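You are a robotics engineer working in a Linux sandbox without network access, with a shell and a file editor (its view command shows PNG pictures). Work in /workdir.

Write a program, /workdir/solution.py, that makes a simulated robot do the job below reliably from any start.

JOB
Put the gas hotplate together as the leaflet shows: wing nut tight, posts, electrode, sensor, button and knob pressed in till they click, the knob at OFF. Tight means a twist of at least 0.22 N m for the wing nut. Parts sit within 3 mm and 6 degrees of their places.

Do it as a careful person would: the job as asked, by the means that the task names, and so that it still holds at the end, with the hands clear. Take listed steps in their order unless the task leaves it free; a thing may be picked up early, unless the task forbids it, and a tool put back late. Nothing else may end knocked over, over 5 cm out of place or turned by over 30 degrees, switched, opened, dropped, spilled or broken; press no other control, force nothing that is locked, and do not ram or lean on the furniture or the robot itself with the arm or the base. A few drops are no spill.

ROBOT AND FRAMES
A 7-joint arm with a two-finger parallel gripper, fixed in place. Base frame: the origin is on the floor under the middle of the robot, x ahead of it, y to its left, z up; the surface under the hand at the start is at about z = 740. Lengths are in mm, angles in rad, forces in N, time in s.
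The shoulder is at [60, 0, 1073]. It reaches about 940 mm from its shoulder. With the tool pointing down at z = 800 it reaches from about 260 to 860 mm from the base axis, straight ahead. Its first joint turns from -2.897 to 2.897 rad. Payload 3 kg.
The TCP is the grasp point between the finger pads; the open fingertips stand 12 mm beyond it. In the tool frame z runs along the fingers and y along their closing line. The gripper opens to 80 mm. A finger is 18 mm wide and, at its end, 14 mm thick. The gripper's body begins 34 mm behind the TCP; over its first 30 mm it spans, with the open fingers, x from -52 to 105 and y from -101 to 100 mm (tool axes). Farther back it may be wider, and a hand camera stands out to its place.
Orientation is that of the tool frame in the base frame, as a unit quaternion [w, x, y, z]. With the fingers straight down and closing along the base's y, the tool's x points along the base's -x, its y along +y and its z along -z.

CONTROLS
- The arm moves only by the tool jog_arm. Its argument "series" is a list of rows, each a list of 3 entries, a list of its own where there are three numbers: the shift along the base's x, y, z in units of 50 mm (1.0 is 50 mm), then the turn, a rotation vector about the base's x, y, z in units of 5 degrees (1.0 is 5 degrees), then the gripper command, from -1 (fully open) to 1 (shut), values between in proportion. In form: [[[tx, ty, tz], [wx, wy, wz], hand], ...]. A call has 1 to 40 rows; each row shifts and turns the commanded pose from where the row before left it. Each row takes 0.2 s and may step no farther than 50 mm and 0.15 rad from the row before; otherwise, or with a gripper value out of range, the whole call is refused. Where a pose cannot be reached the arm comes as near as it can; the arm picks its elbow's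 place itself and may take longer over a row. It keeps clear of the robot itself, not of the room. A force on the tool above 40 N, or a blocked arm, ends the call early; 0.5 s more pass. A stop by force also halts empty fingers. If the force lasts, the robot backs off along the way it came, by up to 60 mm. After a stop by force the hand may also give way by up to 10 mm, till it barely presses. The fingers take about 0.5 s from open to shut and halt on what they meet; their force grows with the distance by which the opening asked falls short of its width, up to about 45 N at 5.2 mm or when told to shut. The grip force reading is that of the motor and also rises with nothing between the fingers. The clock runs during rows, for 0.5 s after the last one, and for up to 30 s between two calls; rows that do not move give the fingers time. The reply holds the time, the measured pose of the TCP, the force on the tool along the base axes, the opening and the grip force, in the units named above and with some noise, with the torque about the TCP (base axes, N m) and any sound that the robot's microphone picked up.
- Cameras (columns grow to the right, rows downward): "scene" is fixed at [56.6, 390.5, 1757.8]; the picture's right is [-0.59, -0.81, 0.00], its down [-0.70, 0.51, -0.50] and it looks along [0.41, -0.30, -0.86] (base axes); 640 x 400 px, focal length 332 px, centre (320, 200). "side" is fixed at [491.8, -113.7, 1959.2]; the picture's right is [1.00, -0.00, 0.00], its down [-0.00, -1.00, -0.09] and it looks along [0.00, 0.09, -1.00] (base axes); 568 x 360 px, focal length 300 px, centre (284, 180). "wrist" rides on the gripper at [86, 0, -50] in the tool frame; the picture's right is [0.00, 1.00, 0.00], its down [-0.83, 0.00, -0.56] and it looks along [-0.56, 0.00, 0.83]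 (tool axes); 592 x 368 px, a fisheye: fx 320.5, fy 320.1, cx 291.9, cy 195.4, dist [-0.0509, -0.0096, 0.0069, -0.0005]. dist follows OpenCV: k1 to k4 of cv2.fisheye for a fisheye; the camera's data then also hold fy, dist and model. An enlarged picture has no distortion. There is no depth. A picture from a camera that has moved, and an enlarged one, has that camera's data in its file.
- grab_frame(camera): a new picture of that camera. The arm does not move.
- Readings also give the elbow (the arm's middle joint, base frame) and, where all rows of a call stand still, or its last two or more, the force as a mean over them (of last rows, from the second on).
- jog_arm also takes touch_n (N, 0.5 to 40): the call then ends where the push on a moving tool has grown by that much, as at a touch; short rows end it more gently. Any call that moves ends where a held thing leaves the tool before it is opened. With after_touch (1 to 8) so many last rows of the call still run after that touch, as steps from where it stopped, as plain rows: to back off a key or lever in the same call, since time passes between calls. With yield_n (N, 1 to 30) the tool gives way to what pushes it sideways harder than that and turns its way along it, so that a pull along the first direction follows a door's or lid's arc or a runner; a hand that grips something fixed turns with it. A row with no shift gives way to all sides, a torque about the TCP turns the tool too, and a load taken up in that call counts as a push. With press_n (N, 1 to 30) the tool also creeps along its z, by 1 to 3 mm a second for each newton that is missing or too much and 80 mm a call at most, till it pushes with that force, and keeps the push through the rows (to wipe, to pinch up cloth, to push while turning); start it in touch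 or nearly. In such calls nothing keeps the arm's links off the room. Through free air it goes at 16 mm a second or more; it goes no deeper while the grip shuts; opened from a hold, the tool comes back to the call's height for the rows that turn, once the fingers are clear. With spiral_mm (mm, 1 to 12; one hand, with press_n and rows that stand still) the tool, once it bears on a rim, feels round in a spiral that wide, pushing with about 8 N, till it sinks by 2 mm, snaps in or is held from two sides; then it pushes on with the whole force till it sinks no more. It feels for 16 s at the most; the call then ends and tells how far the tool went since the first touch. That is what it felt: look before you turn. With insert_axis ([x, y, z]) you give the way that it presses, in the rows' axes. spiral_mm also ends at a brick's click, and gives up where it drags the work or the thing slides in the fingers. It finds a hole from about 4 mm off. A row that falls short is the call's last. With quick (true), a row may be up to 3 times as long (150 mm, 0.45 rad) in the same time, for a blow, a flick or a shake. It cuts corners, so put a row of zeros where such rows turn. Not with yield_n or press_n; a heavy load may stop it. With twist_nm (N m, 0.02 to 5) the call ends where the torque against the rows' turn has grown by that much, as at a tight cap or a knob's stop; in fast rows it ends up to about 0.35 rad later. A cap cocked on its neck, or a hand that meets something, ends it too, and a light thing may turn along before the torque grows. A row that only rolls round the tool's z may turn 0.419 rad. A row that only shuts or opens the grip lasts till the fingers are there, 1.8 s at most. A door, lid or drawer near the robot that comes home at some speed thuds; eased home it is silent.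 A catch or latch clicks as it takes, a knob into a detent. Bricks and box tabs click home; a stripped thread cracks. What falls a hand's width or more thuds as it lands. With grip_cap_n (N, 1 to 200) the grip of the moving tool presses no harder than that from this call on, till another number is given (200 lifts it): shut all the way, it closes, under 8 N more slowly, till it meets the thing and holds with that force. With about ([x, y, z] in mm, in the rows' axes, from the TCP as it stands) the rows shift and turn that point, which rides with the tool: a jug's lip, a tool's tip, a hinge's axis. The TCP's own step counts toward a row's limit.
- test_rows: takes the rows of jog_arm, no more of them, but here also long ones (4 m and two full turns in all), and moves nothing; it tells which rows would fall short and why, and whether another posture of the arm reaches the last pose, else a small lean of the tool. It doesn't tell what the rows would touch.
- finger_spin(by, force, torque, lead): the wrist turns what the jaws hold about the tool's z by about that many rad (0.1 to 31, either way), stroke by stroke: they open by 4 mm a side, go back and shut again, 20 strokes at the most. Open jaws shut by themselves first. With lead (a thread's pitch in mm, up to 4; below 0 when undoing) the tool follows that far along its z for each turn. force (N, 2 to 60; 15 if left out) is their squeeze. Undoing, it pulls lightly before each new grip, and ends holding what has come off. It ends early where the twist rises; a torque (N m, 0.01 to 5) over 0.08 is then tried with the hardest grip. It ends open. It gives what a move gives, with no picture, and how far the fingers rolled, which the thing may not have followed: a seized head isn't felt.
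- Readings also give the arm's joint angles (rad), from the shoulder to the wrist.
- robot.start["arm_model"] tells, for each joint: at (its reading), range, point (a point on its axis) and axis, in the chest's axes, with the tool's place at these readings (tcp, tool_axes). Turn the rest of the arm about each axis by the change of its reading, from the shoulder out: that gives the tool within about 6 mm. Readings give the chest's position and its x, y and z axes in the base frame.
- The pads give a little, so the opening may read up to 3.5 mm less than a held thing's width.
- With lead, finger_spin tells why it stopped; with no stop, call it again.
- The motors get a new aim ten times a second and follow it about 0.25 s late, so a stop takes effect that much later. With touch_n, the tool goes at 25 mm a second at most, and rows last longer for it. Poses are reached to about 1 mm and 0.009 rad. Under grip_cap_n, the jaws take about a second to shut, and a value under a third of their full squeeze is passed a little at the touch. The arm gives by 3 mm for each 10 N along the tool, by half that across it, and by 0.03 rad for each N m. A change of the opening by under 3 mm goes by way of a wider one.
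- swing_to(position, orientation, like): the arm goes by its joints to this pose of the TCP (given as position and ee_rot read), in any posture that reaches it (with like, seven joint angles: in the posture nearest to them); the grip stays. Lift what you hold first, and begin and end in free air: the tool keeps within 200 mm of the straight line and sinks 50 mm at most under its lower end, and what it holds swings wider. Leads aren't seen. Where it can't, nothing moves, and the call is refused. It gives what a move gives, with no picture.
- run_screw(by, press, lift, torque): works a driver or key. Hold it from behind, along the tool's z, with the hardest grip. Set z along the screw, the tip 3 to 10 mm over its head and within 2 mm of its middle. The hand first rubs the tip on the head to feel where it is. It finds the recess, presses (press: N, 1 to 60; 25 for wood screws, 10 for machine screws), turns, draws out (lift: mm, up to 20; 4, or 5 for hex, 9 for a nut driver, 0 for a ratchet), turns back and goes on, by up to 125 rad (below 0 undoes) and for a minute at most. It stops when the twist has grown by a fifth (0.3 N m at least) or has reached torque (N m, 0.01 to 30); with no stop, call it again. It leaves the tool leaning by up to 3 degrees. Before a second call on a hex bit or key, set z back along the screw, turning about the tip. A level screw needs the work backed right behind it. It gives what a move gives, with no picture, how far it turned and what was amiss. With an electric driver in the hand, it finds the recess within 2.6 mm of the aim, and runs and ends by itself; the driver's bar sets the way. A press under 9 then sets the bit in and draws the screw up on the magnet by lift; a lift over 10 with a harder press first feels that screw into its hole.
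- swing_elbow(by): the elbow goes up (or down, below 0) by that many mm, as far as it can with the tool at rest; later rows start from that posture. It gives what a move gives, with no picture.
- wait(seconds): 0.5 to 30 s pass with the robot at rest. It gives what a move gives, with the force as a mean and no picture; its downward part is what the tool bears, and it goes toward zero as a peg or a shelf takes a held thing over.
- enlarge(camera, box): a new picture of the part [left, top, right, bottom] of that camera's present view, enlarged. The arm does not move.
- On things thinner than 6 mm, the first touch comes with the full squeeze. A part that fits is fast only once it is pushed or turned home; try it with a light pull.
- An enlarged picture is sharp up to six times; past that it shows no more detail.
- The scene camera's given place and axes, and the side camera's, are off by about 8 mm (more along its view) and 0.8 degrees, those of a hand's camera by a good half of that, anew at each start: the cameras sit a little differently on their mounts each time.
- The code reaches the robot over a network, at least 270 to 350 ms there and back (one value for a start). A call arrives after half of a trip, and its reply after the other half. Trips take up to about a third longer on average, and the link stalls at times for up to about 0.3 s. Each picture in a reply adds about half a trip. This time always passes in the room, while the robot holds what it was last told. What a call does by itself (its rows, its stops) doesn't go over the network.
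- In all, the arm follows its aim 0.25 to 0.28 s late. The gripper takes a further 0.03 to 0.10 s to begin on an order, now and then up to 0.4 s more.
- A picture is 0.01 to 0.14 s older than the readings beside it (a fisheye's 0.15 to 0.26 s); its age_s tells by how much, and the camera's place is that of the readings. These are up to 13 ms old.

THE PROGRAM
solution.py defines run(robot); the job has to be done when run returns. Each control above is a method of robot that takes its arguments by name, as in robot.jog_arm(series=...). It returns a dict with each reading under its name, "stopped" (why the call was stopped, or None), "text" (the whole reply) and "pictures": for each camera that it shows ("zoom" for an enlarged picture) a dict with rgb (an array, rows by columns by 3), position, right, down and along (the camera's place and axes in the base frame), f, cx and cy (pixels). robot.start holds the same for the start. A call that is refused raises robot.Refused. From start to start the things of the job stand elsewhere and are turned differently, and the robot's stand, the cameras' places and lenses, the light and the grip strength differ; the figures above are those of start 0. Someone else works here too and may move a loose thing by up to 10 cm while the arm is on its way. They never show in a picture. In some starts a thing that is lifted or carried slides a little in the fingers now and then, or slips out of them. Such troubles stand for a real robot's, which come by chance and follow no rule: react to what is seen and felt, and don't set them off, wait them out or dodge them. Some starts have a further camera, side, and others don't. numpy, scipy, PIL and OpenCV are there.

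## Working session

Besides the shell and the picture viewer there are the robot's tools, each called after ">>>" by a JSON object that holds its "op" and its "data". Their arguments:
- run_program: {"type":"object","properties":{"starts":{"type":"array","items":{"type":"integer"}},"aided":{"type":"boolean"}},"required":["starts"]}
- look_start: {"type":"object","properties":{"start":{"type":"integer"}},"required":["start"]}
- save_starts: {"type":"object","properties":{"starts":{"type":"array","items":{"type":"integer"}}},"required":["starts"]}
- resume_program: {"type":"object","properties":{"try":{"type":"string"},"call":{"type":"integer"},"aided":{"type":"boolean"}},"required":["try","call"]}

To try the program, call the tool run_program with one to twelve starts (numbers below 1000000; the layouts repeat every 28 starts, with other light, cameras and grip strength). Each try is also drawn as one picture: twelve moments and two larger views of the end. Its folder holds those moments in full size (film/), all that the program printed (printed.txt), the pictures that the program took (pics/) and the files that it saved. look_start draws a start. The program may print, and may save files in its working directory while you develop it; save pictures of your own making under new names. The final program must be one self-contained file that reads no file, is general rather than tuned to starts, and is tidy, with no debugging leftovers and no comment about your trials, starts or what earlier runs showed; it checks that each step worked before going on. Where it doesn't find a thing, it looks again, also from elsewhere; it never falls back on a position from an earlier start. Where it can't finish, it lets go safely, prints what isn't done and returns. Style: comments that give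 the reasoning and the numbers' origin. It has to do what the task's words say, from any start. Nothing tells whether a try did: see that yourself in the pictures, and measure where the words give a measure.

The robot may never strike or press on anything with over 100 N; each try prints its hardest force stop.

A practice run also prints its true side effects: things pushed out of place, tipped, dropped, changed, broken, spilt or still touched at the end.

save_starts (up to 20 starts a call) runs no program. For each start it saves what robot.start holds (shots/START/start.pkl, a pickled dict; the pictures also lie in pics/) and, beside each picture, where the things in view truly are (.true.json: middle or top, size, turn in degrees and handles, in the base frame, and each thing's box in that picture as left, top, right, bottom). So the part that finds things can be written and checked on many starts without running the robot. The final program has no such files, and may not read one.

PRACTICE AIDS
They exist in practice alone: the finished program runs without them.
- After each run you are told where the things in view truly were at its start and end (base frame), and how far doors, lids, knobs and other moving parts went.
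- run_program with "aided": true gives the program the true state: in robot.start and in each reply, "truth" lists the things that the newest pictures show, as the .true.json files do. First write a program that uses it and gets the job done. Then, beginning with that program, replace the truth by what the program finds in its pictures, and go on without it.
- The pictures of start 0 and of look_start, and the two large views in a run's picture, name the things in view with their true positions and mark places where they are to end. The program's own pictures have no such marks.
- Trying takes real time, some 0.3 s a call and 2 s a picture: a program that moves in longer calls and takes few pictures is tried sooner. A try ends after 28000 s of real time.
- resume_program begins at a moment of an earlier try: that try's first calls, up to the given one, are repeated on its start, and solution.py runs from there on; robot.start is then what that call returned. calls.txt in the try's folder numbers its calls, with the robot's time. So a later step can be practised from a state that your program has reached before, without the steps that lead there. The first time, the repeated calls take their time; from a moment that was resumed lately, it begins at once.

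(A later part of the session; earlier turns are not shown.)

```bash
cd /workdir; cat dev/src/60_parts.py dev/src/65_fallen.py
```

```text
# ---------------------------------------------------------------- the parts
# A part's frame lies on the table under its middle, as the part stands at the start.

class Kind:
    """What a part that stands upright looks like, and the room that it takes."""

    def __init__(self, name, solid, shape, tint, marks, outline=None, details=None, guess_turns=(0,)):
        self.name = name
        self.solid = solid  # points on its surface
        self.shape = shape  # a level outline to search for
        self.tint = tint
        self.marks = marks  # tint, points with more of it, points with less, least contrast, turns to try
        self.outline = outline or (lambda eye: shape)
        self.details = details  # an outline and its tint, which fix the turn exactly
        self.guess_turns = guess_turns
        self.radius = length(solid[:, :2]).max()
        self.middle = np.array([0, 0, shape[0, 2]])

    def guesses(self, view, centre, reach, heading):
        cell = 2.0 if self.radius < 60 else 4.0
        return spot(view, self.shape, self.tint, heading + np.array(self.guess_turns), centre, reach, cell)

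    def refine(self, views, guess, slack=FLAT):
        """The pose near a guess, and a score that is over 0.3 or so if this part is there."""
        pose, support = fit(views, self.outline, guess, slack, tint=self.tint)
        tint, more, less, least, turns = self.marks
        poses = np.array([pose @ turn(Z, yaw) for yaw in turns])
        contrasts = mean_shade(views, carry(poses, more), tint) - mean_shade(views, carry(poses, less), tint)
        contrasts = np.nan_to_num(contrasts)
        pose = poses[contrasts.argmax()]
        if self.details:
            pose, _ = fit(views, lambda eye: self.details[0], pose, (0.3, 0.3, 0.01, 0.01, 0.01, 5),
                          (1.5, 1, 0.7), self.details[1])
        return pose, support * np.clip(contrasts.max() / least, 0, 1) ** 2


def mean_shade(views, points, tint):
    """The mean tint of each set of points over all views that show them (nan: none does)."""
    shown = [view.colours(points) for view in views]
    count = sum(seen.sum(-1) for _, seen in shown)
    return sum((hues @ tint * seen).sum(-1) for hues, seen in shown) / np.where(count > 0, count, np.nan)


def ring(radius, z, count=12):
    return circle(0, 0, z, radius, count)[:, :3]


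def around(outline, count):
    return np.vstack([placed(turn(Z, 360 / count * k), outline) for k in range(count)])


def block_silhouette(half_length, half_width, height):
    """A block on the table: the foot of each side that faces the eye, the top of the others."""
    def outline(eye):
        top, foot = (rectangle(-half_length, half_length, -half_width, half_width, z, 14) for z in (height, 0))
        facing = np.cross(top[:, 3:], eye - top[:, :3])[:, 2] < 0
        return np.where(facing[:, None], foot, top)
    return outline


def knob_outline(eye):
    """The skirt's edge and the top's, each where it stands out beyond the other."""
    discs = (17.9, 2), (15.1, 21)
    parts = []
    for (radius, z), (other_radius, other_z) in zip(discs, discs[::-1]):
        rim = circle(0, 0, z, radius, 30)
        there = rim[:, :3] + (eye - rim[:, :3]) * (other_z - z) / (eye[2] - z)
        parts.append(rim[length(there[:, :2]) > other_radius + 0.5])
    return np.vstack(parts)


HUB_HOLES = around(circle(21, 0, 27.5, 5, 8), 6)
HUB = Kind("hub", column(29.5, 0, 28), circle(0, 0, 27.5, 29, 40), GREY,
           (-BRIGHT, around(circle(21, 0, 27.5, 2, 4), 6)[:, :3], ring(21, 27.5, 6), 0.25, range(0, 60, 3)),
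           details=(np.vstack([HUB_HOLES, polygon([(*polar(11.5, 30 + 60 * k), 27.5) for k in range(6)], 4)]), None))
COVER = Kind("cover", column(29, 0, 11), circle(0, 0, 10.3, 28.6, 40), GREY,
             (DARK, ring(18, 11), ring(42, 0), 0.25, [0]), details=(circle(0, 0, 10.6, 5.3, 12), None))
NUT_OUTLINE = around(np.vstack([circle(0, 0, 8, 9, 8, 30, 150), segment((11, -2, 15), (18, -2, 15), 4),
                                segment((18, 2, 15), (11, 2, 15), 4)]), 2)
NUT = Kind("wing nut", np.vstack([column(9, 0, 10), shell((-20, -2, 5), (20, 2, 19), 1.4)]),
           circle(0, 0, 8, 9.5, 24), BRASS,
           (BRASS, around(segment((12, 0, 15), (18, 0, 15), 4), 2)[:, :3], ring(17, 5), 0.2, range(0, 180, 3)),
           details=(np.vstack([NUT_OUTLINE, circle(0, 0, 10, 4.2, 12)]), None))
BUTTON = Kind("button", column(9, 0, 16), circle(0, 0, 10, 10, 24), RED,
              (RED, ring(4, 16), ring(22, 0), 0.35, [0]), lambda eye: silhouette(eye, 9, 0, 15.5))
KNOB = Kind("knob", np.vstack([column(18, 0, 5), column(15, 0, 22)]), circle(0, 0, 18, 16, 30), DARK,
            (BRIGHT, segment((4, 0, 22), (12, 0, 22), 5)[:, :3], ring(8, 22), 0.4, range(0, 360, 2)),
            knob_outline, (rectangle(1.5, 13.5, -1.2, 1.2, 22.2, 6), BRIGHT))
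# Pegs stand 12 or 14 mm deep in their rack, whose top is 22 mm above the table.
POST = Kind("post", column(8, 10, 86), circle(0, 0, 85, 6, 20), GREY,
            (GREY, ring(2.5, 86, 6), ring(20, 22), 0.2, [0]), lambda eye: silhouette(eye, 7.6, 60, 83, False),
            (circle(0, 0, 86, 5, 16), None))
ELECTRODE = Kind("electrode", np.vstack([column(6.3, 8, 54), column(1.5, 54, 63)]),
                 circle(0, 0, 45, 6.5, 20), STEEL, (STEEL, ring(3.5, 48, 6), ring(20, 22), 0.4, [0]),
                 lambda eye: silhouette(eye, 6.3, 22, 51))
SENSOR = Kind("sensor", np.vstack([column(5.7, 8, 50), column(2, 50, 64)]),
              circle(0, 0, 40, 6, 20), RED, (RED, ring(4, 40, 6), ring(20, 22), 0.15, [0]),
              lambda eye: silhouette(eye, 5.7, 22, 45))
PEGS = (POST, ELECTRODE, SENSOR)
RACK_PLACES = ((SENSOR, -90), (ELECTRODE, -45), (POST, 0), (POST, 45), (POST, 90))
RACK = Kind("rack", shell((-116, -25, 21), (116, 25, 22), 1.4), rectangle(-116, 116, -26, 26, 17, 30), WARM,
            (GREY, np.array([(-45, 0, 45), (0, 0, 85), (45, 0, 85), (90, 0, 85)]),
             np.array([(-90, 0, 38), (-110, 0, 22), (-70, 0, 22)]), 0.35, (0, 180)),
            block_silhouette(115, 25, 22), guess_turns=range(0, 180, 4))
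RAILS = [((-133, y - 5, 21), (133, y + 5, 22)) for y in (-40.4, 18)]
TRAY = Kind("tray", np.vstack([shell(*box, 1.4) for box in RAILS + [((-137, -60, 7), (137, 60, 8))]]),
            rectangle(-137, 137, -60, 60, 7, 30), WARM,
            (BRIGHT, np.vstack([shell((-120, y, 22), (120, y, 22), 10) for y in (-40.4, 18)]),
             np.vstack([shell((-120, y, 8), (120, y, 8), 10) for y in (-50, -30, 8, 28)]), 0.08, (0, 180)),
            block_silhouette(136.5, 59.5, 8), guess_turns=range(0, 180, 4))
PLATE_TOP, PLATE_SEAT = 14.0, 92.0  # its thickness, and how far it is raised when on the posts
HANDLES = around(rectangle(151.5, 207.5, -12.4, 12.4, 20, 6), 2)
PLATE = Kind("plate", np.vstack([column(140.5, 13, PLATE_TOP)] + [
                 shell((x - 34, -12, 23), (x + 34, 12, 24), 1.4) for x in (-174, 174)]),
             circle(0, 0, 10, 140.2, 120), DARK,
             (WARM, around(segment((160, 0, 24), (200, 0, 24)), 2)[:, :3], ring(180, 0, 24), 0.15, range(180)),
             details=(HANDLES, WARM))
# The leaflet leans back from its foot: an A3 sheet, 0.56 mm back for each mm up.
SHEET = np.array([(0, 214, 0), (0, -214, 0), (146, -214, 260), (146, 214, 260)], float)
LEAFLET = Kind("leaflet", shell((0, -216, 0), (298, 216, 0), 1.4) @ [[0.49, 0, 0.87], [0, 1, 0], [0, 0, 1]],
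               np.vstack([segment((30, 214, 2), (0, 214, 2), 20), segment((0, 214, 2), (0, -214, 2), 80),
                          segment((0, -214, 2), (30, -214, 2), 20)]), GREY,
               (BRIGHT, shell((5, -200, 9), (5, 200, 9), 20), shell((-20, -200, 0), (-20, 200, 0), 20), 0.3, [0]),
               lambda eye: polygon(SHEET * [0.6, 1, 0.6], 24)[np.r_[:48, 72:96]], guess_turns=range(-40, 41, 2))


class Arm:
    """A burner arm. Its frame is at the bar's middle: x runs away from the spigot, z to the ports."""
    name = "burner arm"
    HALF = np.array([49.0, 7.0, 6.0])
    SPIGOT = move(-42.5, 0, -6) @ turn(X, 180)
    spigot = carry(SPIGOT, column(4, 0, 11))
    solid = np.vstack([shell(-HALF, HALF, 1.4), spigot])
    radius, middle = 50.0, np.zeros(3)
    PORTS = np.vstack([circle(x, y, 5.7, 0.95, 4) for x in np.linspace(-26, 42, 12) for y in (-2.25, 2.25)])

    @staticmethod
    def uppermost(pose):
        """The roll about x (0, 90, 180 or 270) that takes z to the face that looks up."""
        return round(np.degrees(np.arctan2(-pose[2, 1], pose[2, 2])) / 90) % 4 * 90

    @staticmethod
    def half_height(roll):
        return 7.0 if roll % 180 else 6.0

    def levelled(self, pose):
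        """The pose rolled till its uppermost face is level across, as level fingers will hold it."""
        top = pose @ turn(X, self.uppermost(pose))
        return pose @ turn(X, -np.degrees(np.arctan2(top[2, 1], top[2, 2])))

    def fit_face(self, views, pose, slack, sigmas=(8, 6, 4, 2.5, 1.5, 1, 0.7)):
        """The sides mirror the table, so only the top stands out; its sheen ends 2.3 mm down the edges."""
        roll = self.uppermost(pose)
        high = self.half_height(roll)
        face = placed(turn(X, roll), rectangle(-48.5, 48.5, high - 12.9, 12.9 - high, high - 2.3, 12))
        return fit(views, lambda eye: face, pose, slack, sigmas, STEEL)

    def fit_ports(self, views, pose):
        return fit(views, lambda eye: self.PORTS, pose, (2, 2, 3, 5, 3, 2), (3, 2, 1.5, 1, 0.7, 0.7), -BRIGHT)

    def lies_at(self, views, pose):
        """Do an arm's ports show just there?"""
        found, support = self.fit_ports(views, pose)
        shift, spin = difference(found, pose)
        return support > 0.4 and length(shift) < 2.5 and length(spin) < 5

    def guesses(self, view, centre, reach, heading):
        """An arm's top may be 12 to 34 mm above the table: the guesses slide along the line of sight."""
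        shape = rectangle(-48, 48, -6, 6, 18, 40)[np.r_[:40, 40:80:2, 80:120, 120:160:2]]
        found = []
        for score, pose in spot(view, shape, STEEL, heading + np.arange(0, 180, 5), centre, reach):
            top = carry(pose, (0, 0, 18))
            sight = (view.pose[:3, 3] - top) / (view.pose[2, 3] - top[2])
            found += [(score, upright(*(top + sight * (z - 18) - 4 * Z), yaw_of(pose))) for z in (12, 29)]
        return found

    def refine(self, views, guess):
        """Fits the top face, then tells by the ports or the spigot which way round the arm lies."""
        pose, support = self.fit_face(views, guess, (9, 9, 9, 0.01, 12, 12))
        roll = self.uppermost(pose)
        top = self.levelled(pose) @ turn(X, roll) @ move(z=self.half_height(roll))
        inside, outside = (carry(top, [(x, side * y, -2) for x in range(-40, 41, 10) for side in (-1, 1)])
                           for y in (3, 14))
        contrast = mean_shade(views, inside, STEEL) - mean_shade(views, outside, STEEL)
        support *= np.clip(np.nan_to_num(contrast) / 0.07, 0, 1) * max(view.colours(inside)[1].mean() for view in views)
        ends = [top, top @ turn(Z, 180)]
        pose, ports = max((self.fit_ports(views, end @ move(z=-6)) for end in ends), key=lambda f: f[1])
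        if ports > 0.45:
            return self.levelled(pose), support
        ways = [end @ move(z=-self.half_height(roll)) @ turn(X, -roll) for end in ends for roll in (90, 180, 270)]
        ways += [way @ move(-9) for way in ways[1::3]]  # a spigot on top may have passed for the bar's end
        pose = max(ways, key=lambda way: self.brass(views, way))
        pose = self.fit_face(views, pose, (3, 1, 1, 0.01, 1, 1), (3, 2, 1, 0.7))[0]
        # A rail of the tray has much the same outline, but neither ports nor brass.
        return pose, support * np.clip(0.4 + self.brass(views, pose) / 0.15, 0.4, 1)

    def brass(self, views, pose):
        """How clearly brass shows where the spigot should."""
        spots = carry(self.SPIGOT, np.vstack([ring(1.5, z, 3) for z in (3, 6, 9)]))
        signs = []
        for view in views:
            shown = spots[~behind_box(carry(inverse(pose), view.pose[:3, 3]), spots, -self.HALF, self.HALF)]
            if len(shown):
                here, beside = (mean_shade([view], carry(pose, shown + shift), BRASS) for shift in (0, 14 * X))
                signs.append(np.nan_to_num(here - beside))
        return np.mean(signs or [0])


ARM = Arm()


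# ---------------------------------------------------------------- parts that have fallen

def lathe(*profile):
    """A round piece, from pairs of a radius and a height."""
    return np.array([ring(radius, z, 20) for radius, z in profile])


def slab(x0, x1, half_width, z0, z1):
    return np.array([[(x, y, z) for y in (-half_width, half_width) for z in (z0, z1)] for x in (x0, x1)], float)


def contour(pieces, eye):
    """The outline that convex pieces show together, as seen from the eye."""
    ahead = unit(pieces[0].mean(0) - eye)
    right = unit(np.cross(ahead, (0.3, 0.5, 0.81)))

    def flat(points):
        return np.float32(1000 * (points - eye) @ np.c_[right, np.cross(right, ahead)] / ((points - eye) @ ahead)[:, None])

    hulls = [piece[cv2.convexHull(flat(piece), returnPoints=False)[:, 0]] for piece in pieces]
    rows = []
    for hull in hulls:
        sides = np.roll(hull, -1, 0) - hull
        spans = length(flat(hull + sides) - flat(hull))
        ends = np.cumsum(spans)
        along = np.arange(2, ends[-1], 2500 / length(hull[0] - eye))  # a point every 2.5 mm
        k = np.searchsorted(ends, along)
        points = hull[k] + (1 - (ends[k] - along) / spans[k])[:, None] * sides[k]
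        others = [flat(other) for other in hulls if other is not hull]
        outside = [all(cv2.pointPolygonTest(other, pixel, True) < -1.5 for other in others)
                   for pixel in flat(points).tolist()]
        rows.append(np.hstack([points, unit(sides[k])])[outside])
    return np.vstack(rows)


class Body:
    """A part as a few convex pieces, for finding it in any attitude and on any ground."""

    def __init__(self, pieces, core, thickness, tints, rests, width, holds=(16,), spin=0):
        self.core = np.array(core, float)  # points deep inside, which show its colour from every side
        self.middle = self.core.mean(0)
        self.pieces = [piece.reshape(-1, 3) for piece in pieces]
        ribs = [np.linspace(piece[0], piece[-1], 7)[1:-1, ::len(piece[0]) // 4] for piece in pieces]
        self.skin = np.vstack([piece[::1 + len(piece) // 30] for piece in self.pieces]
                              + [rib.reshape(-1, 3) for rib in ribs])
        self.thickness = thickness
        self.tints = tints  # a second one is for the drum's floor, where steel stands out only by its brightness
        self.rests = rests  # the tilts at which it lies on level ground
        self.width, self.holds = width, holds  # the width read when it is held across its axis, and where along that
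        self.spin = spin  # how it is turned about its axis when it lies

    def likeness(self, views, centre, tint):
        """A function that rates sets of points by how much a thing of this size and tint stands out there."""
        maps = []
        for view in views:
            size = self.thickness * view.lens["f"] / length(centre - view.pose[:3, 3])
            shown = np.float32(view.open)
            inner, outer = (cv2.GaussianBlur(view.hues @ tint * shown, (0, 0), share * size)
                            / (cv2.GaussianBlur(shown, (0, 0), share * size) + 1e-3) for share in (0.4, 1.6))
            maps.append(np.tanh((inner - outer) * shown / 0.25))

        def rate(points):
            batches = np.array_split(points, len(points) // 30000 + 1)
            values = np.array([np.concatenate([view.sample(image, view.project(batch)) for batch in batches])
                               for view, image in zip(views, maps)])
            return (values.mean(0) + values.min(0)).mean(1) / 2
        return rate

    def dropped(self, ground, states):
        """Poses for rows of x, y, yaw and tilt, each let down till it touches the ground."""
        poses = np.tile(np.eye(4), (len(states), 1, 1))
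        angles = np.c_[states[:, 2:], np.full(len(states), self.spin)]
        poses[:, :3, :3] = Rotation.from_euler("ZYZ", angles, True).as_matrix()
        poses[:, :2, 3] = states[:, :2] - (poses[:, :3, :3] @ self.middle)[:, :2]
        skin = carry(poses, self.skin)
        poses[:, 2, 3] = (ground.under(skin) - skin[..., 2]).max(1)
        return poses

    def likely_states(self, rate, ground, places):
        """Random states at the likeliest places, improved step by step; the best few that differ."""
        def score(states):
            return rate(carry(self.dropped(ground, states), self.core)) * np.where(resting(states), 1, 0.8)

        def resting(states):
            return np.isin(states[:, 3], self.rests)

        places = places[np.argsort((places[:, 2] < ground.under(places)) - rate(places[:, None]))[:3000], :2]
        count = 12 * len(places)
        tilts = np.where(np.random.rand(count) < 0.6, np.random.choice(self.rests, count), np.random.rand(count) * 180)
        states = np.c_[np.repeat(places, 12, 0), np.random.rand(count) * 360, tilts]
        states = states[np.argsort(-score(states))[:400]]
        for spread in np.geomspace(1, 0.15, 20):
            noise = np.random.normal(0, spread, (7, *states.shape)) * (5, 5, 15, 10)
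            noise[0], noise[:, resting(states), 3] = 0, 0
            scores = score((states + noise).reshape(-1, 4)).reshape(7, -1)
            states = states + noise[scores.argmax(0), np.arange(len(states))]
        states = states[np.argsort(-scores.max(0))]
        axes, picks = self.dropped(ground, states)[:, :3, 2], []
        for k, state in enumerate(states):
            if all(length(state[:2] - states[j, :2]) > 12 or axes[k] @ axes[j] < 0.8 for j in picks):
                picks.append(k)
        turned = states[picks[:3]] * (1, 1, 1, -1) + (0, 0, 180, 180)  # the core alone does not tell the ends apart
        return np.vstack([states[picks[:10]], turned])

    def settle(self, views, guess, slack, tint):
        """Fits the outline from a guess. Any long edge matches one flank, so the worse flank counts most."""
        frame = move(*carry(guess, self.middle))
        pieces = [carry(inverse(frame) @ guess, piece) for piece in self.pieces]
        sigmas = np.geomspace(5 + self.thickness / 8, 0.7, 6 + int(self.thickness / 25))
        fitted, support = fit(views, partial(contour, pieces), frame, slack, sigmas, tint)
        along = guess[:3, :3] @ (self.core[-1] - self.core[0])

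        def flank(side, eye):
            rows = contour(pieces, eye)
            return rows[side * rows[:, 3:] @ along > 0]

        worse = min(fit(views, partial(flank, side), fitted, [0.01] * 6, [1], tint)[1] for side in (1, -1))
        return fitted @ inverse(frame) @ guess, (support + 2 * worse) / 3

    def find(self, views, ground, drum, centre, reach, seats):
        """Scores and poses near centre, the best first; it may also have dropped into one of the seats."""
        places = np.random.uniform((*centre[:2] - reach, TABLE + 4), (*centre[:2] + reach, TABLE + 110), (200000, 3))
        found = []
        for tint, zone in zip(self.tints, (places, places[length(places[:, :2] - drum[:2, 3]) < 125])):
            if len(zone) < 3000:
                break
            rate = self.likeness(views, centre, tint)
            states = self.likely_states(rate, ground, zone)
            guesses = [(pose, 1.0, (6, 6, 0.5, 0.5, 0.5, 15)) if tilt in self.rests else (pose, 0.85, (6, 6, 3, 6, 6, 15))
                       for pose, tilt in zip(self.dropped(ground, states), states[:, 3])]
            guesses += [(move(z=up) @ seat, 1.15, (2, 2, 3, 3, 3, 15)) for seat in seats for up in (1, 7)
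                        if length((carry(seat, self.middle) - centre)[:2]) < reach]
            for guess, prior, slack in guesses:
                pose, support = self.settle(views, guess, slack, tint)
                found.append((prior * support * np.clip(rate(carry(pose, self.core)[None])[0] / 0.3, 0, 1), pose))
        return sorted(found, key=lambda f: -f[0])


BODIES = {
    POST: Body([lathe((4, 10), (4, 22)), lathe((7.8, 22), (7.8, 79), (5, 86))],
               np.linspace(26 * Z, 82 * Z, 10), 7.8, (STEEL, 2 * BRIGHT), (90,), 15.6, (65, 50)),
    ELECTRODE: Body([lathe((3, 8), (3, 22)), lathe((6.3, 22), (6.3, 51), (3.5, 54)), lathe((1.2, 54), (1.2, 63))],
                    np.linspace(25 * Z, 51 * Z, 8), 6.3, [GREY / 2 + BRIGHT], (90,), 12.0, (48, 40)),
    SENSOR: Body([lathe((2.3, 8), (2.3, 22)), lathe((5.7, 22), (5.7, 44), (3, 47))],
                 np.linspace(24 * Z, 44 * Z, 8), 5.7, [RED], (90,), 10.8, (43, 37)),
    BUTTON: Body([lathe((9, 0), (9, 15.5))], ring(4, 8, 6), 9, [RED], (0, 90, 180), 18.0),
    KNOB: Body([lathe((18, 0), (18, 6)), lathe((16, 6), (16, 19), (15, 21.5))], ring(9, 10, 8), 17, [DARK],
               (0, 95, 180), 35.8),
    NUT: Body([lathe((9, 0), (9, 10)), slab(8, 19.5, 2, 4, 18), slab(-19.5, -8, 2, 4, 18)],
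              [(side * x, y * side, z) for side in (1, -1) for x, y, z in ((16, 0, 13), (12, 0, 9), (6, 0, 5), (0, 6, 5))],
              5, [BRASS], (0, 90, 129), 38.0, spin=90),
    HUB: Body([lathe((29.3, 0), (29.3, 27.5))], ring(17, 14, 10), 25, [DARK], (0, 90), 58.3),
    COVER: Body([lathe((28.8, 0), (28.8, 10.5))], ring(17, 6, 10), 25, [DARK], (0,), 57.3),
    ARM: Body([slab(-48.5, 48.5, 6.5, -5.5, 5.5)], np.linspace(-44 * X, 44 * X, 12), 7, (STEEL, 2 * BRIGHT), (0, 90), 12.4),
    PLATE: Body([lathe((133, 0), (140, 6), (140, 14)), slab(140, 207, 12, 6, 24), slab(-207, -140, 12, 6, 24)],
                ring(105, 14, 16), 100, [DARK], (0,), 22.0)}
```

```bash
cd /workdir; cat dev/src/70_scene.py
```

```text
# ---------------------------------------------------------------- where everything is

class Part:
    def __init__(self, kind, pose, fallen=False):
        self.kind, self.pose = kind, pose
        self.fitted = False  # it is in its place on the hotplate
        self.flat = False  # an arm that is known to lie level
        self.doubted = False
        self.fallen = fallen  # it is somewhere near this pose, in any attitude
        self.rough = False  # it has been found after a fall, and is known to a few mm only

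    @property
    def centre(self):
        return carry(self.pose, self.kind.middle)


LOOSE = ((LEAFLET, 1), (PLATE, 1), (RACK, 1), (TRAY, 1), (HUB, 1), (COVER, 1), (KNOB, 1), (BUTTON, 1), (NUT, 1),
         (ARM, 6))
TABLE_HALF = np.array([360.0, 618.0])
FOUND = 0.3  # parts score 0.4 to 0.9 where they are, other things less than 0.2


class Scene:
    """Finds the things on the table and keeps track of them."""

    def __init__(self, hand, eye):
        self.hand, self.eye = hand, eye
        self.drum = self.table = None
        self.parts = []
        self.room = HeightMap()
        self.homes = {}  # where a part of each kind last stood, on the table or in the rack
        self.misses = []  # where the fingers shut on nothing

    def all(self, kind):
        return [part for part in self.parts if part.kind is kind]

    def loose(self, kind):
        """The loose parts of a kind, fallen ones first; the table is searched again if none is known."""
        for _ in range(2):
            if all(part.fitted for part in self.all(kind)):
                self.survey()
        if all(part.fitted for part in self.all(kind)):
            self.parts.append(Part(kind, self.homes.get(kind, self.drum), fallen=True))
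        return sorted((part for part in self.all(kind) if not part.fitted),
                      key=lambda part: (not part.fallen, not part.rough))

    def map(self, but=None, floor=TABLE):
        world = HeightMap()
        np.maximum(self.room.heights, floor, out=world.heights)
        world.add(carry(self.drum, DRUM_SOLID))
        for part in self.parts:
            if part is not but and not part.fallen:
                world.add(carry(part.pose, part.kind.solid))
        return world

    def from_above(self, target):
        """Sides to look from: straight above, else ever more from the robot's side."""
        home = np.degrees(np.arctan2(-target[1], -target[0]))
        return [(home, 0), (home, 12), (home + 60, 20), (home - 60, 20), (home, 25), (home + 180, 15), (home, 40)]

    def wide_view(self, world, place, height):
        target = np.array([*place[:2], TABLE])
        self.eye.aim(world, target + 100 * Z, height - 100, self.from_above(target),
                     yaw_of(self.drum) + np.array([0, -20, 20, -45, 45]))
        return self.eye.picture()

    def find_drum(self):
        """Finds the drum from high up, then the table's edges and the leaflet, the only tall thing."""
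        unknown = HeightMap()
        unknown.heights[:] = TABLE + 260
        for x, y in ((560, 0), (480, -350), (480, 350), (650, 0)):
            self.eye.aim(unknown, (x, y, TABLE + 300), 340, [(180, 0), (180, 15)], [0])
            self.drum = spot_drum(self.eye.picture())
            if self.drum is not None:
                break
        else:
            raise Trouble("the drum is not to be seen")
        views = []
        for y in (350, -150):
            target = carry(self.drum, (-60, y, 320))
            self.eye.aim(unknown, target, 280, self.from_above(target), [yaw_of(self.drum)])
            views.append(self.eye.picture())
        self.find_table(views)
        self.parts = self.search(LEAFLET, views, 1, reach=600)

    def find_table(self, views):
        """Past the table's far and left edges are walls, past the right one a bench."""
        edge = rectangle(-TABLE_HALF[0], TABLE_HALF[0], -TABLE_HALF[1], TABLE_HALF[1], 0, 80)
        guesses = [self.drum @ move(x, y) for x in (20, 120) for y in (-60, 60, 180)]
        self.table, support = max((fit(views, lambda eye: edge, guess, (80, 80, 0.01, 0.01, 0.01, 4),
                                       (20, 14, 9, 6, 4, 2.5), WARM) for guess in guesses), key=lambda f: f[1])
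        if support < 0.25:
            raise Trouble("the table's edges are not to be seen")
        x, y, _ = np.moveaxis(carry(inverse(self.table), self.room.places()), -1, 0)
        self.room.heights[y < -TABLE_HALF[1] - 170] = TABLE + 150
        self.room.heights[(x > TABLE_HALF[0] + 10) | (y > TABLE_HALF[1] + 10)] = TABLE + 2000

    def calibrate(self):
        """Five views of the drum from all round tell both its place and how the camera sits."""
        world, centre, views = self.map(floor=TABLE + 90), carry(self.drum, (-35, 0, 45)), []
        for yaw, tilt, distance in ((-90, 25, 260), (0, 0, 330), (0, 35, 250), (90, 25, 260), (160, 0, 250)):
            yaw += yaw_of(self.drum)
            sides = [(yaw + 180 + aside, tilt * share) for share in (1, 0.5) for aside in (0, -40, 40)]
            with suppress(Trouble):
                self.eye.aim(world, centre + 50 * Z * (tilt == 0), distance - 50 * (tilt == 0), sides,
                             yaw + np.array([0, -25, 25, -50, 50]), blind=True)
                views.append(self.eye.picture(centre, 190))
        if len(views) < 3:
            raise Trouble("the camera cannot be brought round the drum")
        self.drum, support, self.eye.mount = fit(views, drum_outline, self.drum, (20, 20, 0.3, 0.01, 0.01, 5),
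                                                 (12, 9, 6, 4, 2.5, 1.5, 1, 1, 0.7), mount=self.eye.mount)
        if support < 0.5:
            raise Trouble("the drum could not be measured")

    def screen(self, view, kind):
        """Blanks the tall things, which hide parts and have patterns that could pass for them."""
        for solid in DRUM_HULLS:
            view.hide(carry(self.drum, solid))
        for part in self.parts:
            if (part.kind is LEAFLET and kind is not LEAFLET) or (part.kind in PEGS and kind is ARM):
                view.hide(carry(part.pose, part.kind.solid[::37]))

    def on_table(self, points, margin):
        return (np.abs(carry(inverse(self.table), points)[..., :2]) < TABLE_HALF - margin).all(-1)

    def clashes(self, part, others, ground):
        """Is it off the table, inside something, or just another thing seen once more?"""
        if not self.on_table(part.centre, 8):
            return True
        top = carry(part.pose, np.linspace(-45 * X, 45 * X, 10)) + 7 * Z
        if part.kind is ARM and np.mean(ground.headroom(top[:, None], 2) < 5) > 0.3:
            return True
        for other in others:
            x, y, _ = carry(inverse(other.pose), part.centre)
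            if other.kind is ARM and part.kind is ARM:
                offset = carry(turn(Z, -yaw_of(other.pose)), part.centre - other.centre)
                if abs(offset[0]) < 60 and abs(offset[1]) < 9 and abs(other.pose[:3, 0] @ part.pose[:3, 0]) > 0.9:
                    return True
            elif other.kind is not ARM and other.kind.radius < 40 and np.hypot(x, y) < other.kind.radius + 4:
                return True
        return False

    def search(self, kind, views, wanted, centre=None, reach=270, but=None):
        """The parts of a kind that show best in these views, leaving out those already known."""
        known = [part for part in self.parts if part is not but and not part.fallen]
        ground, found, guesses = HeightMap(), [], []
        for part in known:
            if part.kind in (PLATE, RACK, TRAY):
                ground.add(carry(part.pose, part.kind.solid))
        for view in views:
            self.screen(view, kind)
            middle, window = (view.pose[:3, 3], reach) if centre is None else (centre, reach + kind.radius + 10)
            guesses += kind.guesses(view, middle, window, yaw_of(self.drum))
        guesses = [Part(kind, guess) for _, guess in sorted(guesses, key=lambda g: -g[0])
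                   if centre is None or length(guess[:2, 3] - centre[:2]) < reach]
        for part in [guess for guess in guesses if not self.clashes(guess, known, ground)][:14 * wanted]:
            if any(score > 0.45 and length(part.centre - other.centre) < 20 for score, other in found):
                continue
            seeing = [view for view in views if view.colours(part.centre[None])[1][0]]
            seeing.sort(key=lambda view: length(view.pose[:2, 3] - part.centre[:2]))
            if seeing:
                part.pose, score = kind.refine(seeing[:3], part.pose)
                found.append((score, part))
        kept, least = [], FOUND - 0.1 * (kind is ARM and reach > 50)  # from afar an arm's ports may not show
        for score, part in sorted(found, key=lambda f: -f[0]):
            if score > least and len(kept) < wanted and not self.clashes(part, known + kept, ground):
                kept.append(part)
        return kept

    def survey(self):
        """Looks over the whole table, in two rows of five views, for all that is still loose."""
        world, views = self.map(floor=TABLE + 90), []
        rows = np.linspace(110 - TABLE_HALF[1], TABLE_HALF[1] - 240, 5)
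        jitter = np.random.uniform(-25, 25, 2) * (len(self.parts) > 1)  # a second survey sees it from elsewhere
        for x, y in [(-230, y) for y in rows] + [(70, y) for y in rows[::-1]]:
            with suppress(Trouble):
                views.append(self.wide_view(world, carry(self.table, (x + jitter[0], y + jitter[1], 0)), 360))
        self.take_stock(views)

    @staticmethod
    def stays(part, views):
        pose, support = fit(views, part.kind.outline, part.pose, tint=part.kind.tint)
        return support > 0.2 and length(carry(pose, part.kind.middle) - part.centre) < 6

    def take_stock(self, views):
        self.parts = [part for part in self.parts if part.fitted or part.fallen or part.kind is LEAFLET
                      or (part.kind is RACK and self.stays(part, views))]
        for kind, count in LOOSE:
            if len(self.all(kind)) < count:
                self.parts += self.search(kind, views, count - len(self.all(kind)))
            for rack in self.all(RACK) if kind is RACK else []:
                for peg, x in RACK_PLACES:
                    guess = rack.pose @ move(x)
                    views.sort(key=lambda view: length(view.pose[:2, 3] - guess[:2, 3]))
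                    self.homes.setdefault(peg, guess)
                    if peg.refine(views[:2], guess)[1] > 0.1:
                        self.parts.append(Part(peg, guess))

    def close_views(self, part):
        """A view from above; for an arm, whose height is not known, one from each side."""
        world, centre, kind = self.map(but=part), part.centre, part.kind
        if kind is not ARM:
            self.eye.aim(world, centre, 170 + 1.1 * kind.radius, self.from_above(centre))
            return [self.eye.picture(centre, kind.radius + 35)]
        views, yaw = [], yaw_of(part.pose)
        sides = [[(yaw + side + off, tilt) for off, tilt in ((0, 20), (45, 25), (-45, 25), (0, 6))]
                 + self.from_above(centre)[::-1] for side in (90, -90)]
        for choices in sides:
            taken = self.eye.aim(world, centre, 210, choices)
            sides[1][:] = [side for side in sides[1] if length(np.subtract(polar(side[1], side[0]),
                                                                           polar(taken[1], taken[0]))) > 18]
            views.append(self.eye.picture(centre, 80))
        return views

    def views_round(self, centre, distance, radius, blind):
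        """Pictures from three sides that differ by 20 degrees or more."""
        world, home, views = self.map(), self.from_above(centre)[0][0], []
        sides = [(home + aside, tilt) for tilt in (26, 13) for aside in (60, -60, 180, 0, 120, -120)]
        sides[2:2] = [(home, 0)]
        sides += [(home + aside, 42) for aside in (0, 40, -40)]
        self.hand.set_opening(80)
        with suppress(Trouble):
            for _ in range(3):
                bearing, tilt = self.eye.aim(world, centre, distance, sides, blind=blind)
                sides = [side for side in sides if length(np.subtract(polar(*side[::-1]), polar(tilt, bearing))) > 20]
                views.append(self.eye.picture(centre, radius))
        return views

    def measure(self, part):
        """Measures a part from close by; True if it stands about where it was thought to."""
        views = self.close_views(part)
        for found in self.search(part.kind, views, 1, part.centre, 20, but=part):
            part.pose, part.rough = found.pose, False
            self.homes[part.kind] = part.pose
            if part.kind is ARM:
                self.lay_flat(part, views)
            return True
        return False

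    def look_near(self, part):
        """Looks for a part as far round as someone may have moved it, and measures it there."""
        view, pose = self.wide_view(self.map(), part.centre, 330), part.pose
        for found in self.search(part.kind, [view], 1, part.centre, 130, but=part):
            part.pose = found.pose
            if self.measure(part):
                return True
        part.pose = pose
        return False

    def hide_lookalikes(self, views, part):
        """Blanks what is known and could pass for this part, and places where it was grasped at in vain twice."""
        pale = part.kind in (POST, ELECTRODE, ARM)
        hulls = [carry(other.pose, other.kind.solid[::7]) for other in self.parts
                 if other is not part and not other.fallen and other.kind not in (PLATE, RACK, TRAY)
                 and (not other.fitted or (pale and other.kind in (ARM, *PEGS)))]
        hulls += [carry(self.drum, piece) for piece in DRUM_EDGES if pale]
        hulls += [place + shell((-12, -12, -5), (12, 12, 5), 24) for place in self.misses
                  if np.sum(length(np.array(self.misses) - place) < 12) > 1]
        for view in views:
            for hull in hulls:
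                view.hide(hull)

    def hunt(self, part, place, seats):
        """Finds a part in any attitude near a place: first from afar, then the likeliest from close by."""
        body, ground, size = BODIES[part.kind], self.map(but=part), max(part.kind.radius - 50, 0)

        def look(centre, distance, reach, blind):
            views = self.views_round(centre, distance + size, reach + 60 + size, blind)
            self.hide_lookalikes(views, part)
            return views, body.find(views, ground, self.drum, centre, reach, seats) if len(views) > 1 else []

        looked, found = [], []
        for score, pose in look(np.array([*place[:2], TABLE + 40]), 290, 120, True)[1]:
            centre = carry(pose, body.middle)
            fresh = all(length(centre - other) > 25 for other in looked)
            if score > 0.2 and len(looked) < 3 and fresh and self.on_table(centre, 0):
                looked.append(centre)
                views, near = look(centre, 210, 20, False)
                found += [(*best, views) for best in near[:1]]
                if found and found[-1][0] > 0.55:
                    break
        score, pose, views = max(found, key=lambda f: f[0], default=(0, None, None))
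        if score < FOUND:
            return False
        if part.kind is ARM:  # how it is rolled does not matter till it lies on the plate
            pose = ARM.levelled(pose) @ turn(X, ARM.uppermost(pose) + 180) if abs(pose[2, 0]) < 0.9 else pose
        elif tilt_of(pose) < 15 or part.kind is PLATE:
            pose = part.kind.refine(views, pose, (0.5, 0.5, 0.01, 0.01, 0.01, 5))[0]
        part.pose, part.rough, part.flat = pose, True, False
        if tilt_of(pose) < 10 and abs(pose[2, 3] - TABLE) < 3:
            self.measure(part)
        return True

    def locate(self, kind, seats=(), order=None):
        """The next loose part of a kind, freshly measured; order ranks them, and it may have fallen into seats."""
        for _ in range(4):
            part = min(self.loose(kind), key=order or (lambda part: 0))
            holes = [*seats, self.homes[kind]] if kind in PEGS and kind in self.homes else seats
            places = [part.centre]
            if part.fallen:  # it may have rolled anywhere
                grid = [carry(self.table, (x, y, 0)) for x in (-270, -90, 90, 270) for y in range(-540, 541, 180)]
                places += sorted(grid, key=lambda place: length(place - part.centre))
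            if (not (part.fallen or part.rough) and self.measure(part)
                    or (kind is ARM or not (part.fallen or part.rough)) and self.look_near(part)
                    or any(self.hunt(part, place, holes) for place in places)):
                part.fallen = False
                return part
            if part.fallen:
                raise Stuck(f"the {kind.name} is nowhere to be seen")
            self.survey()
        raise Trouble(f"the {kind.name} cannot be made out")

    def still_there(self, part):
        """A last look from just above the grip, since someone may have moved the part meanwhile."""
        if part.doubted or part.rough:  # it has been measured again after such a look, or would not pass one
            part.doubted = False
            return True
        view = self.eye.picture(part.centre, part.kind.radius + 25)
        if part.kind is not ARM:
            pose, support = fit([view], part.kind.outline, part.pose, tint=part.kind.tint)
        elif abs(part.pose[2, 0]) < 0.9:
            pose, support = ARM.fit_face([view], part.pose, (3, 1, 1, 0.01, 1, 1))
        else:
            return True
        part.doubted = support < 0.2 or length(carry(pose, part.kind.middle) - part.centre) > 3
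        return not part.doubted

    def check_drum(self):
        """Looks down into the drum, follows it if it has shifted, and returns that view."""
        centre = carry(self.drum, (-25, 0, 60))
        self.eye.aim(self.map(), centre + 40 * Z, 250, self.from_above(centre))
        view = self.eye.picture(centre, 175)
        drum, support = max((fit([view], drum_outline, self.drum @ turn(Z, yaw), sigmas=(14, 9, *FINE))
                             for yaw in (0, -6, 6, -12, 12)), key=lambda f: f[1])
        shift, spin = difference(drum, self.drum)
        if support > 0.4 and (length(shift) > 1.2 or length(spin) > 0.6):
            for part in self.parts:
                if part.fitted:
                    part.pose = drum @ inverse(self.drum) @ part.pose
            self.drum = drum
        return view

    def arm_seats(self):
        return np.array([self.drum @ turn(Z, bearing) @ move(63.5, 0, 56.5) for bearing in ARM_BEARINGS])

    def check_arms(self):
        """Looks whether the fitted arms lie in their seats, and whether a fallen one has landed in its own."""
        view = self.check_drum()
        for seat in self.arm_seats():
            there = [arm for arm in self.all(ARM)
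                     if (arm.fitted or arm.fallen) and length(arm.centre[:2] - seat[:2, 3]) < 25]
            for arm in sorted(there, key=lambda arm: arm.fallen)[:1]:
                arm.fitted = ARM.lies_at([view], seat) or ARM.lies_at(self.close_views(Part(ARM, seat)), seat)
                arm.pose, arm.fallen = seat, not arm.fitted

    def check_plate(self, plate):
        """Measures the plate on the posts, and the drum by its panel; returns where the plate belongs."""
        centre = carry(self.drum, (-30, 0, 100))
        self.eye.aim(self.map(), centre + 40 * Z, 300, self.from_above(centre))
        view = self.eye.picture(centre, 215)
        pose, support = fit([view], PLATE.outline, plate.pose, sigmas=(12, 9, *FINE))
        if support < 0.4:
            plate.fitted, plate.fallen = False, True
            raise Trouble("the plate does not lie on the posts")
        plate.pose, _ = fit([view], lambda eye: HANDLES, pose, (0.01, 0.01, 0.01, 0.01, 0.01, 5), tint=WARM)
        drum, support = fit([view], lambda eye: PANEL[PANEL[:, 0] < -160], self.drum, (9, 9, 0.01, 0.01, 0.01, 0.01))
        if support > 0.4 and length(difference(drum, self.drum)[0]) > 1.5:
            self.drum = drum
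        return self.drum @ upright(0, 0, PLATE_SEAT, -90)

    def lay_flat(self, part, views):
        """An arm on its side or back, with only level ground under it, lies flat on that."""
        roll, world = ARM.uppermost(part.pose), self.map(but=part)
        ground = world.under(carry(part.pose, ARM.solid[::7]))
        level = np.median(ground) + ARM.half_height(roll)
        part.flat = roll != 0 and np.ptp(ground) < 2 and abs(part.pose[2, 3] - level) < 5 and abs(part.pose[2, 0]) < 0.1
        if part.flat:
            guess = upright(*part.pose[:2, 3], level, yaw_of(part.pose)) @ turn(X, -roll)
            slack = (3, 3, 0.01, 0.01, 0.01, 3) if roll == 180 else (3, 0.01, 3, 0.01, 3, 0.01)
            part.pose = ARM.fit_face(views, guess, slack)[0]
```

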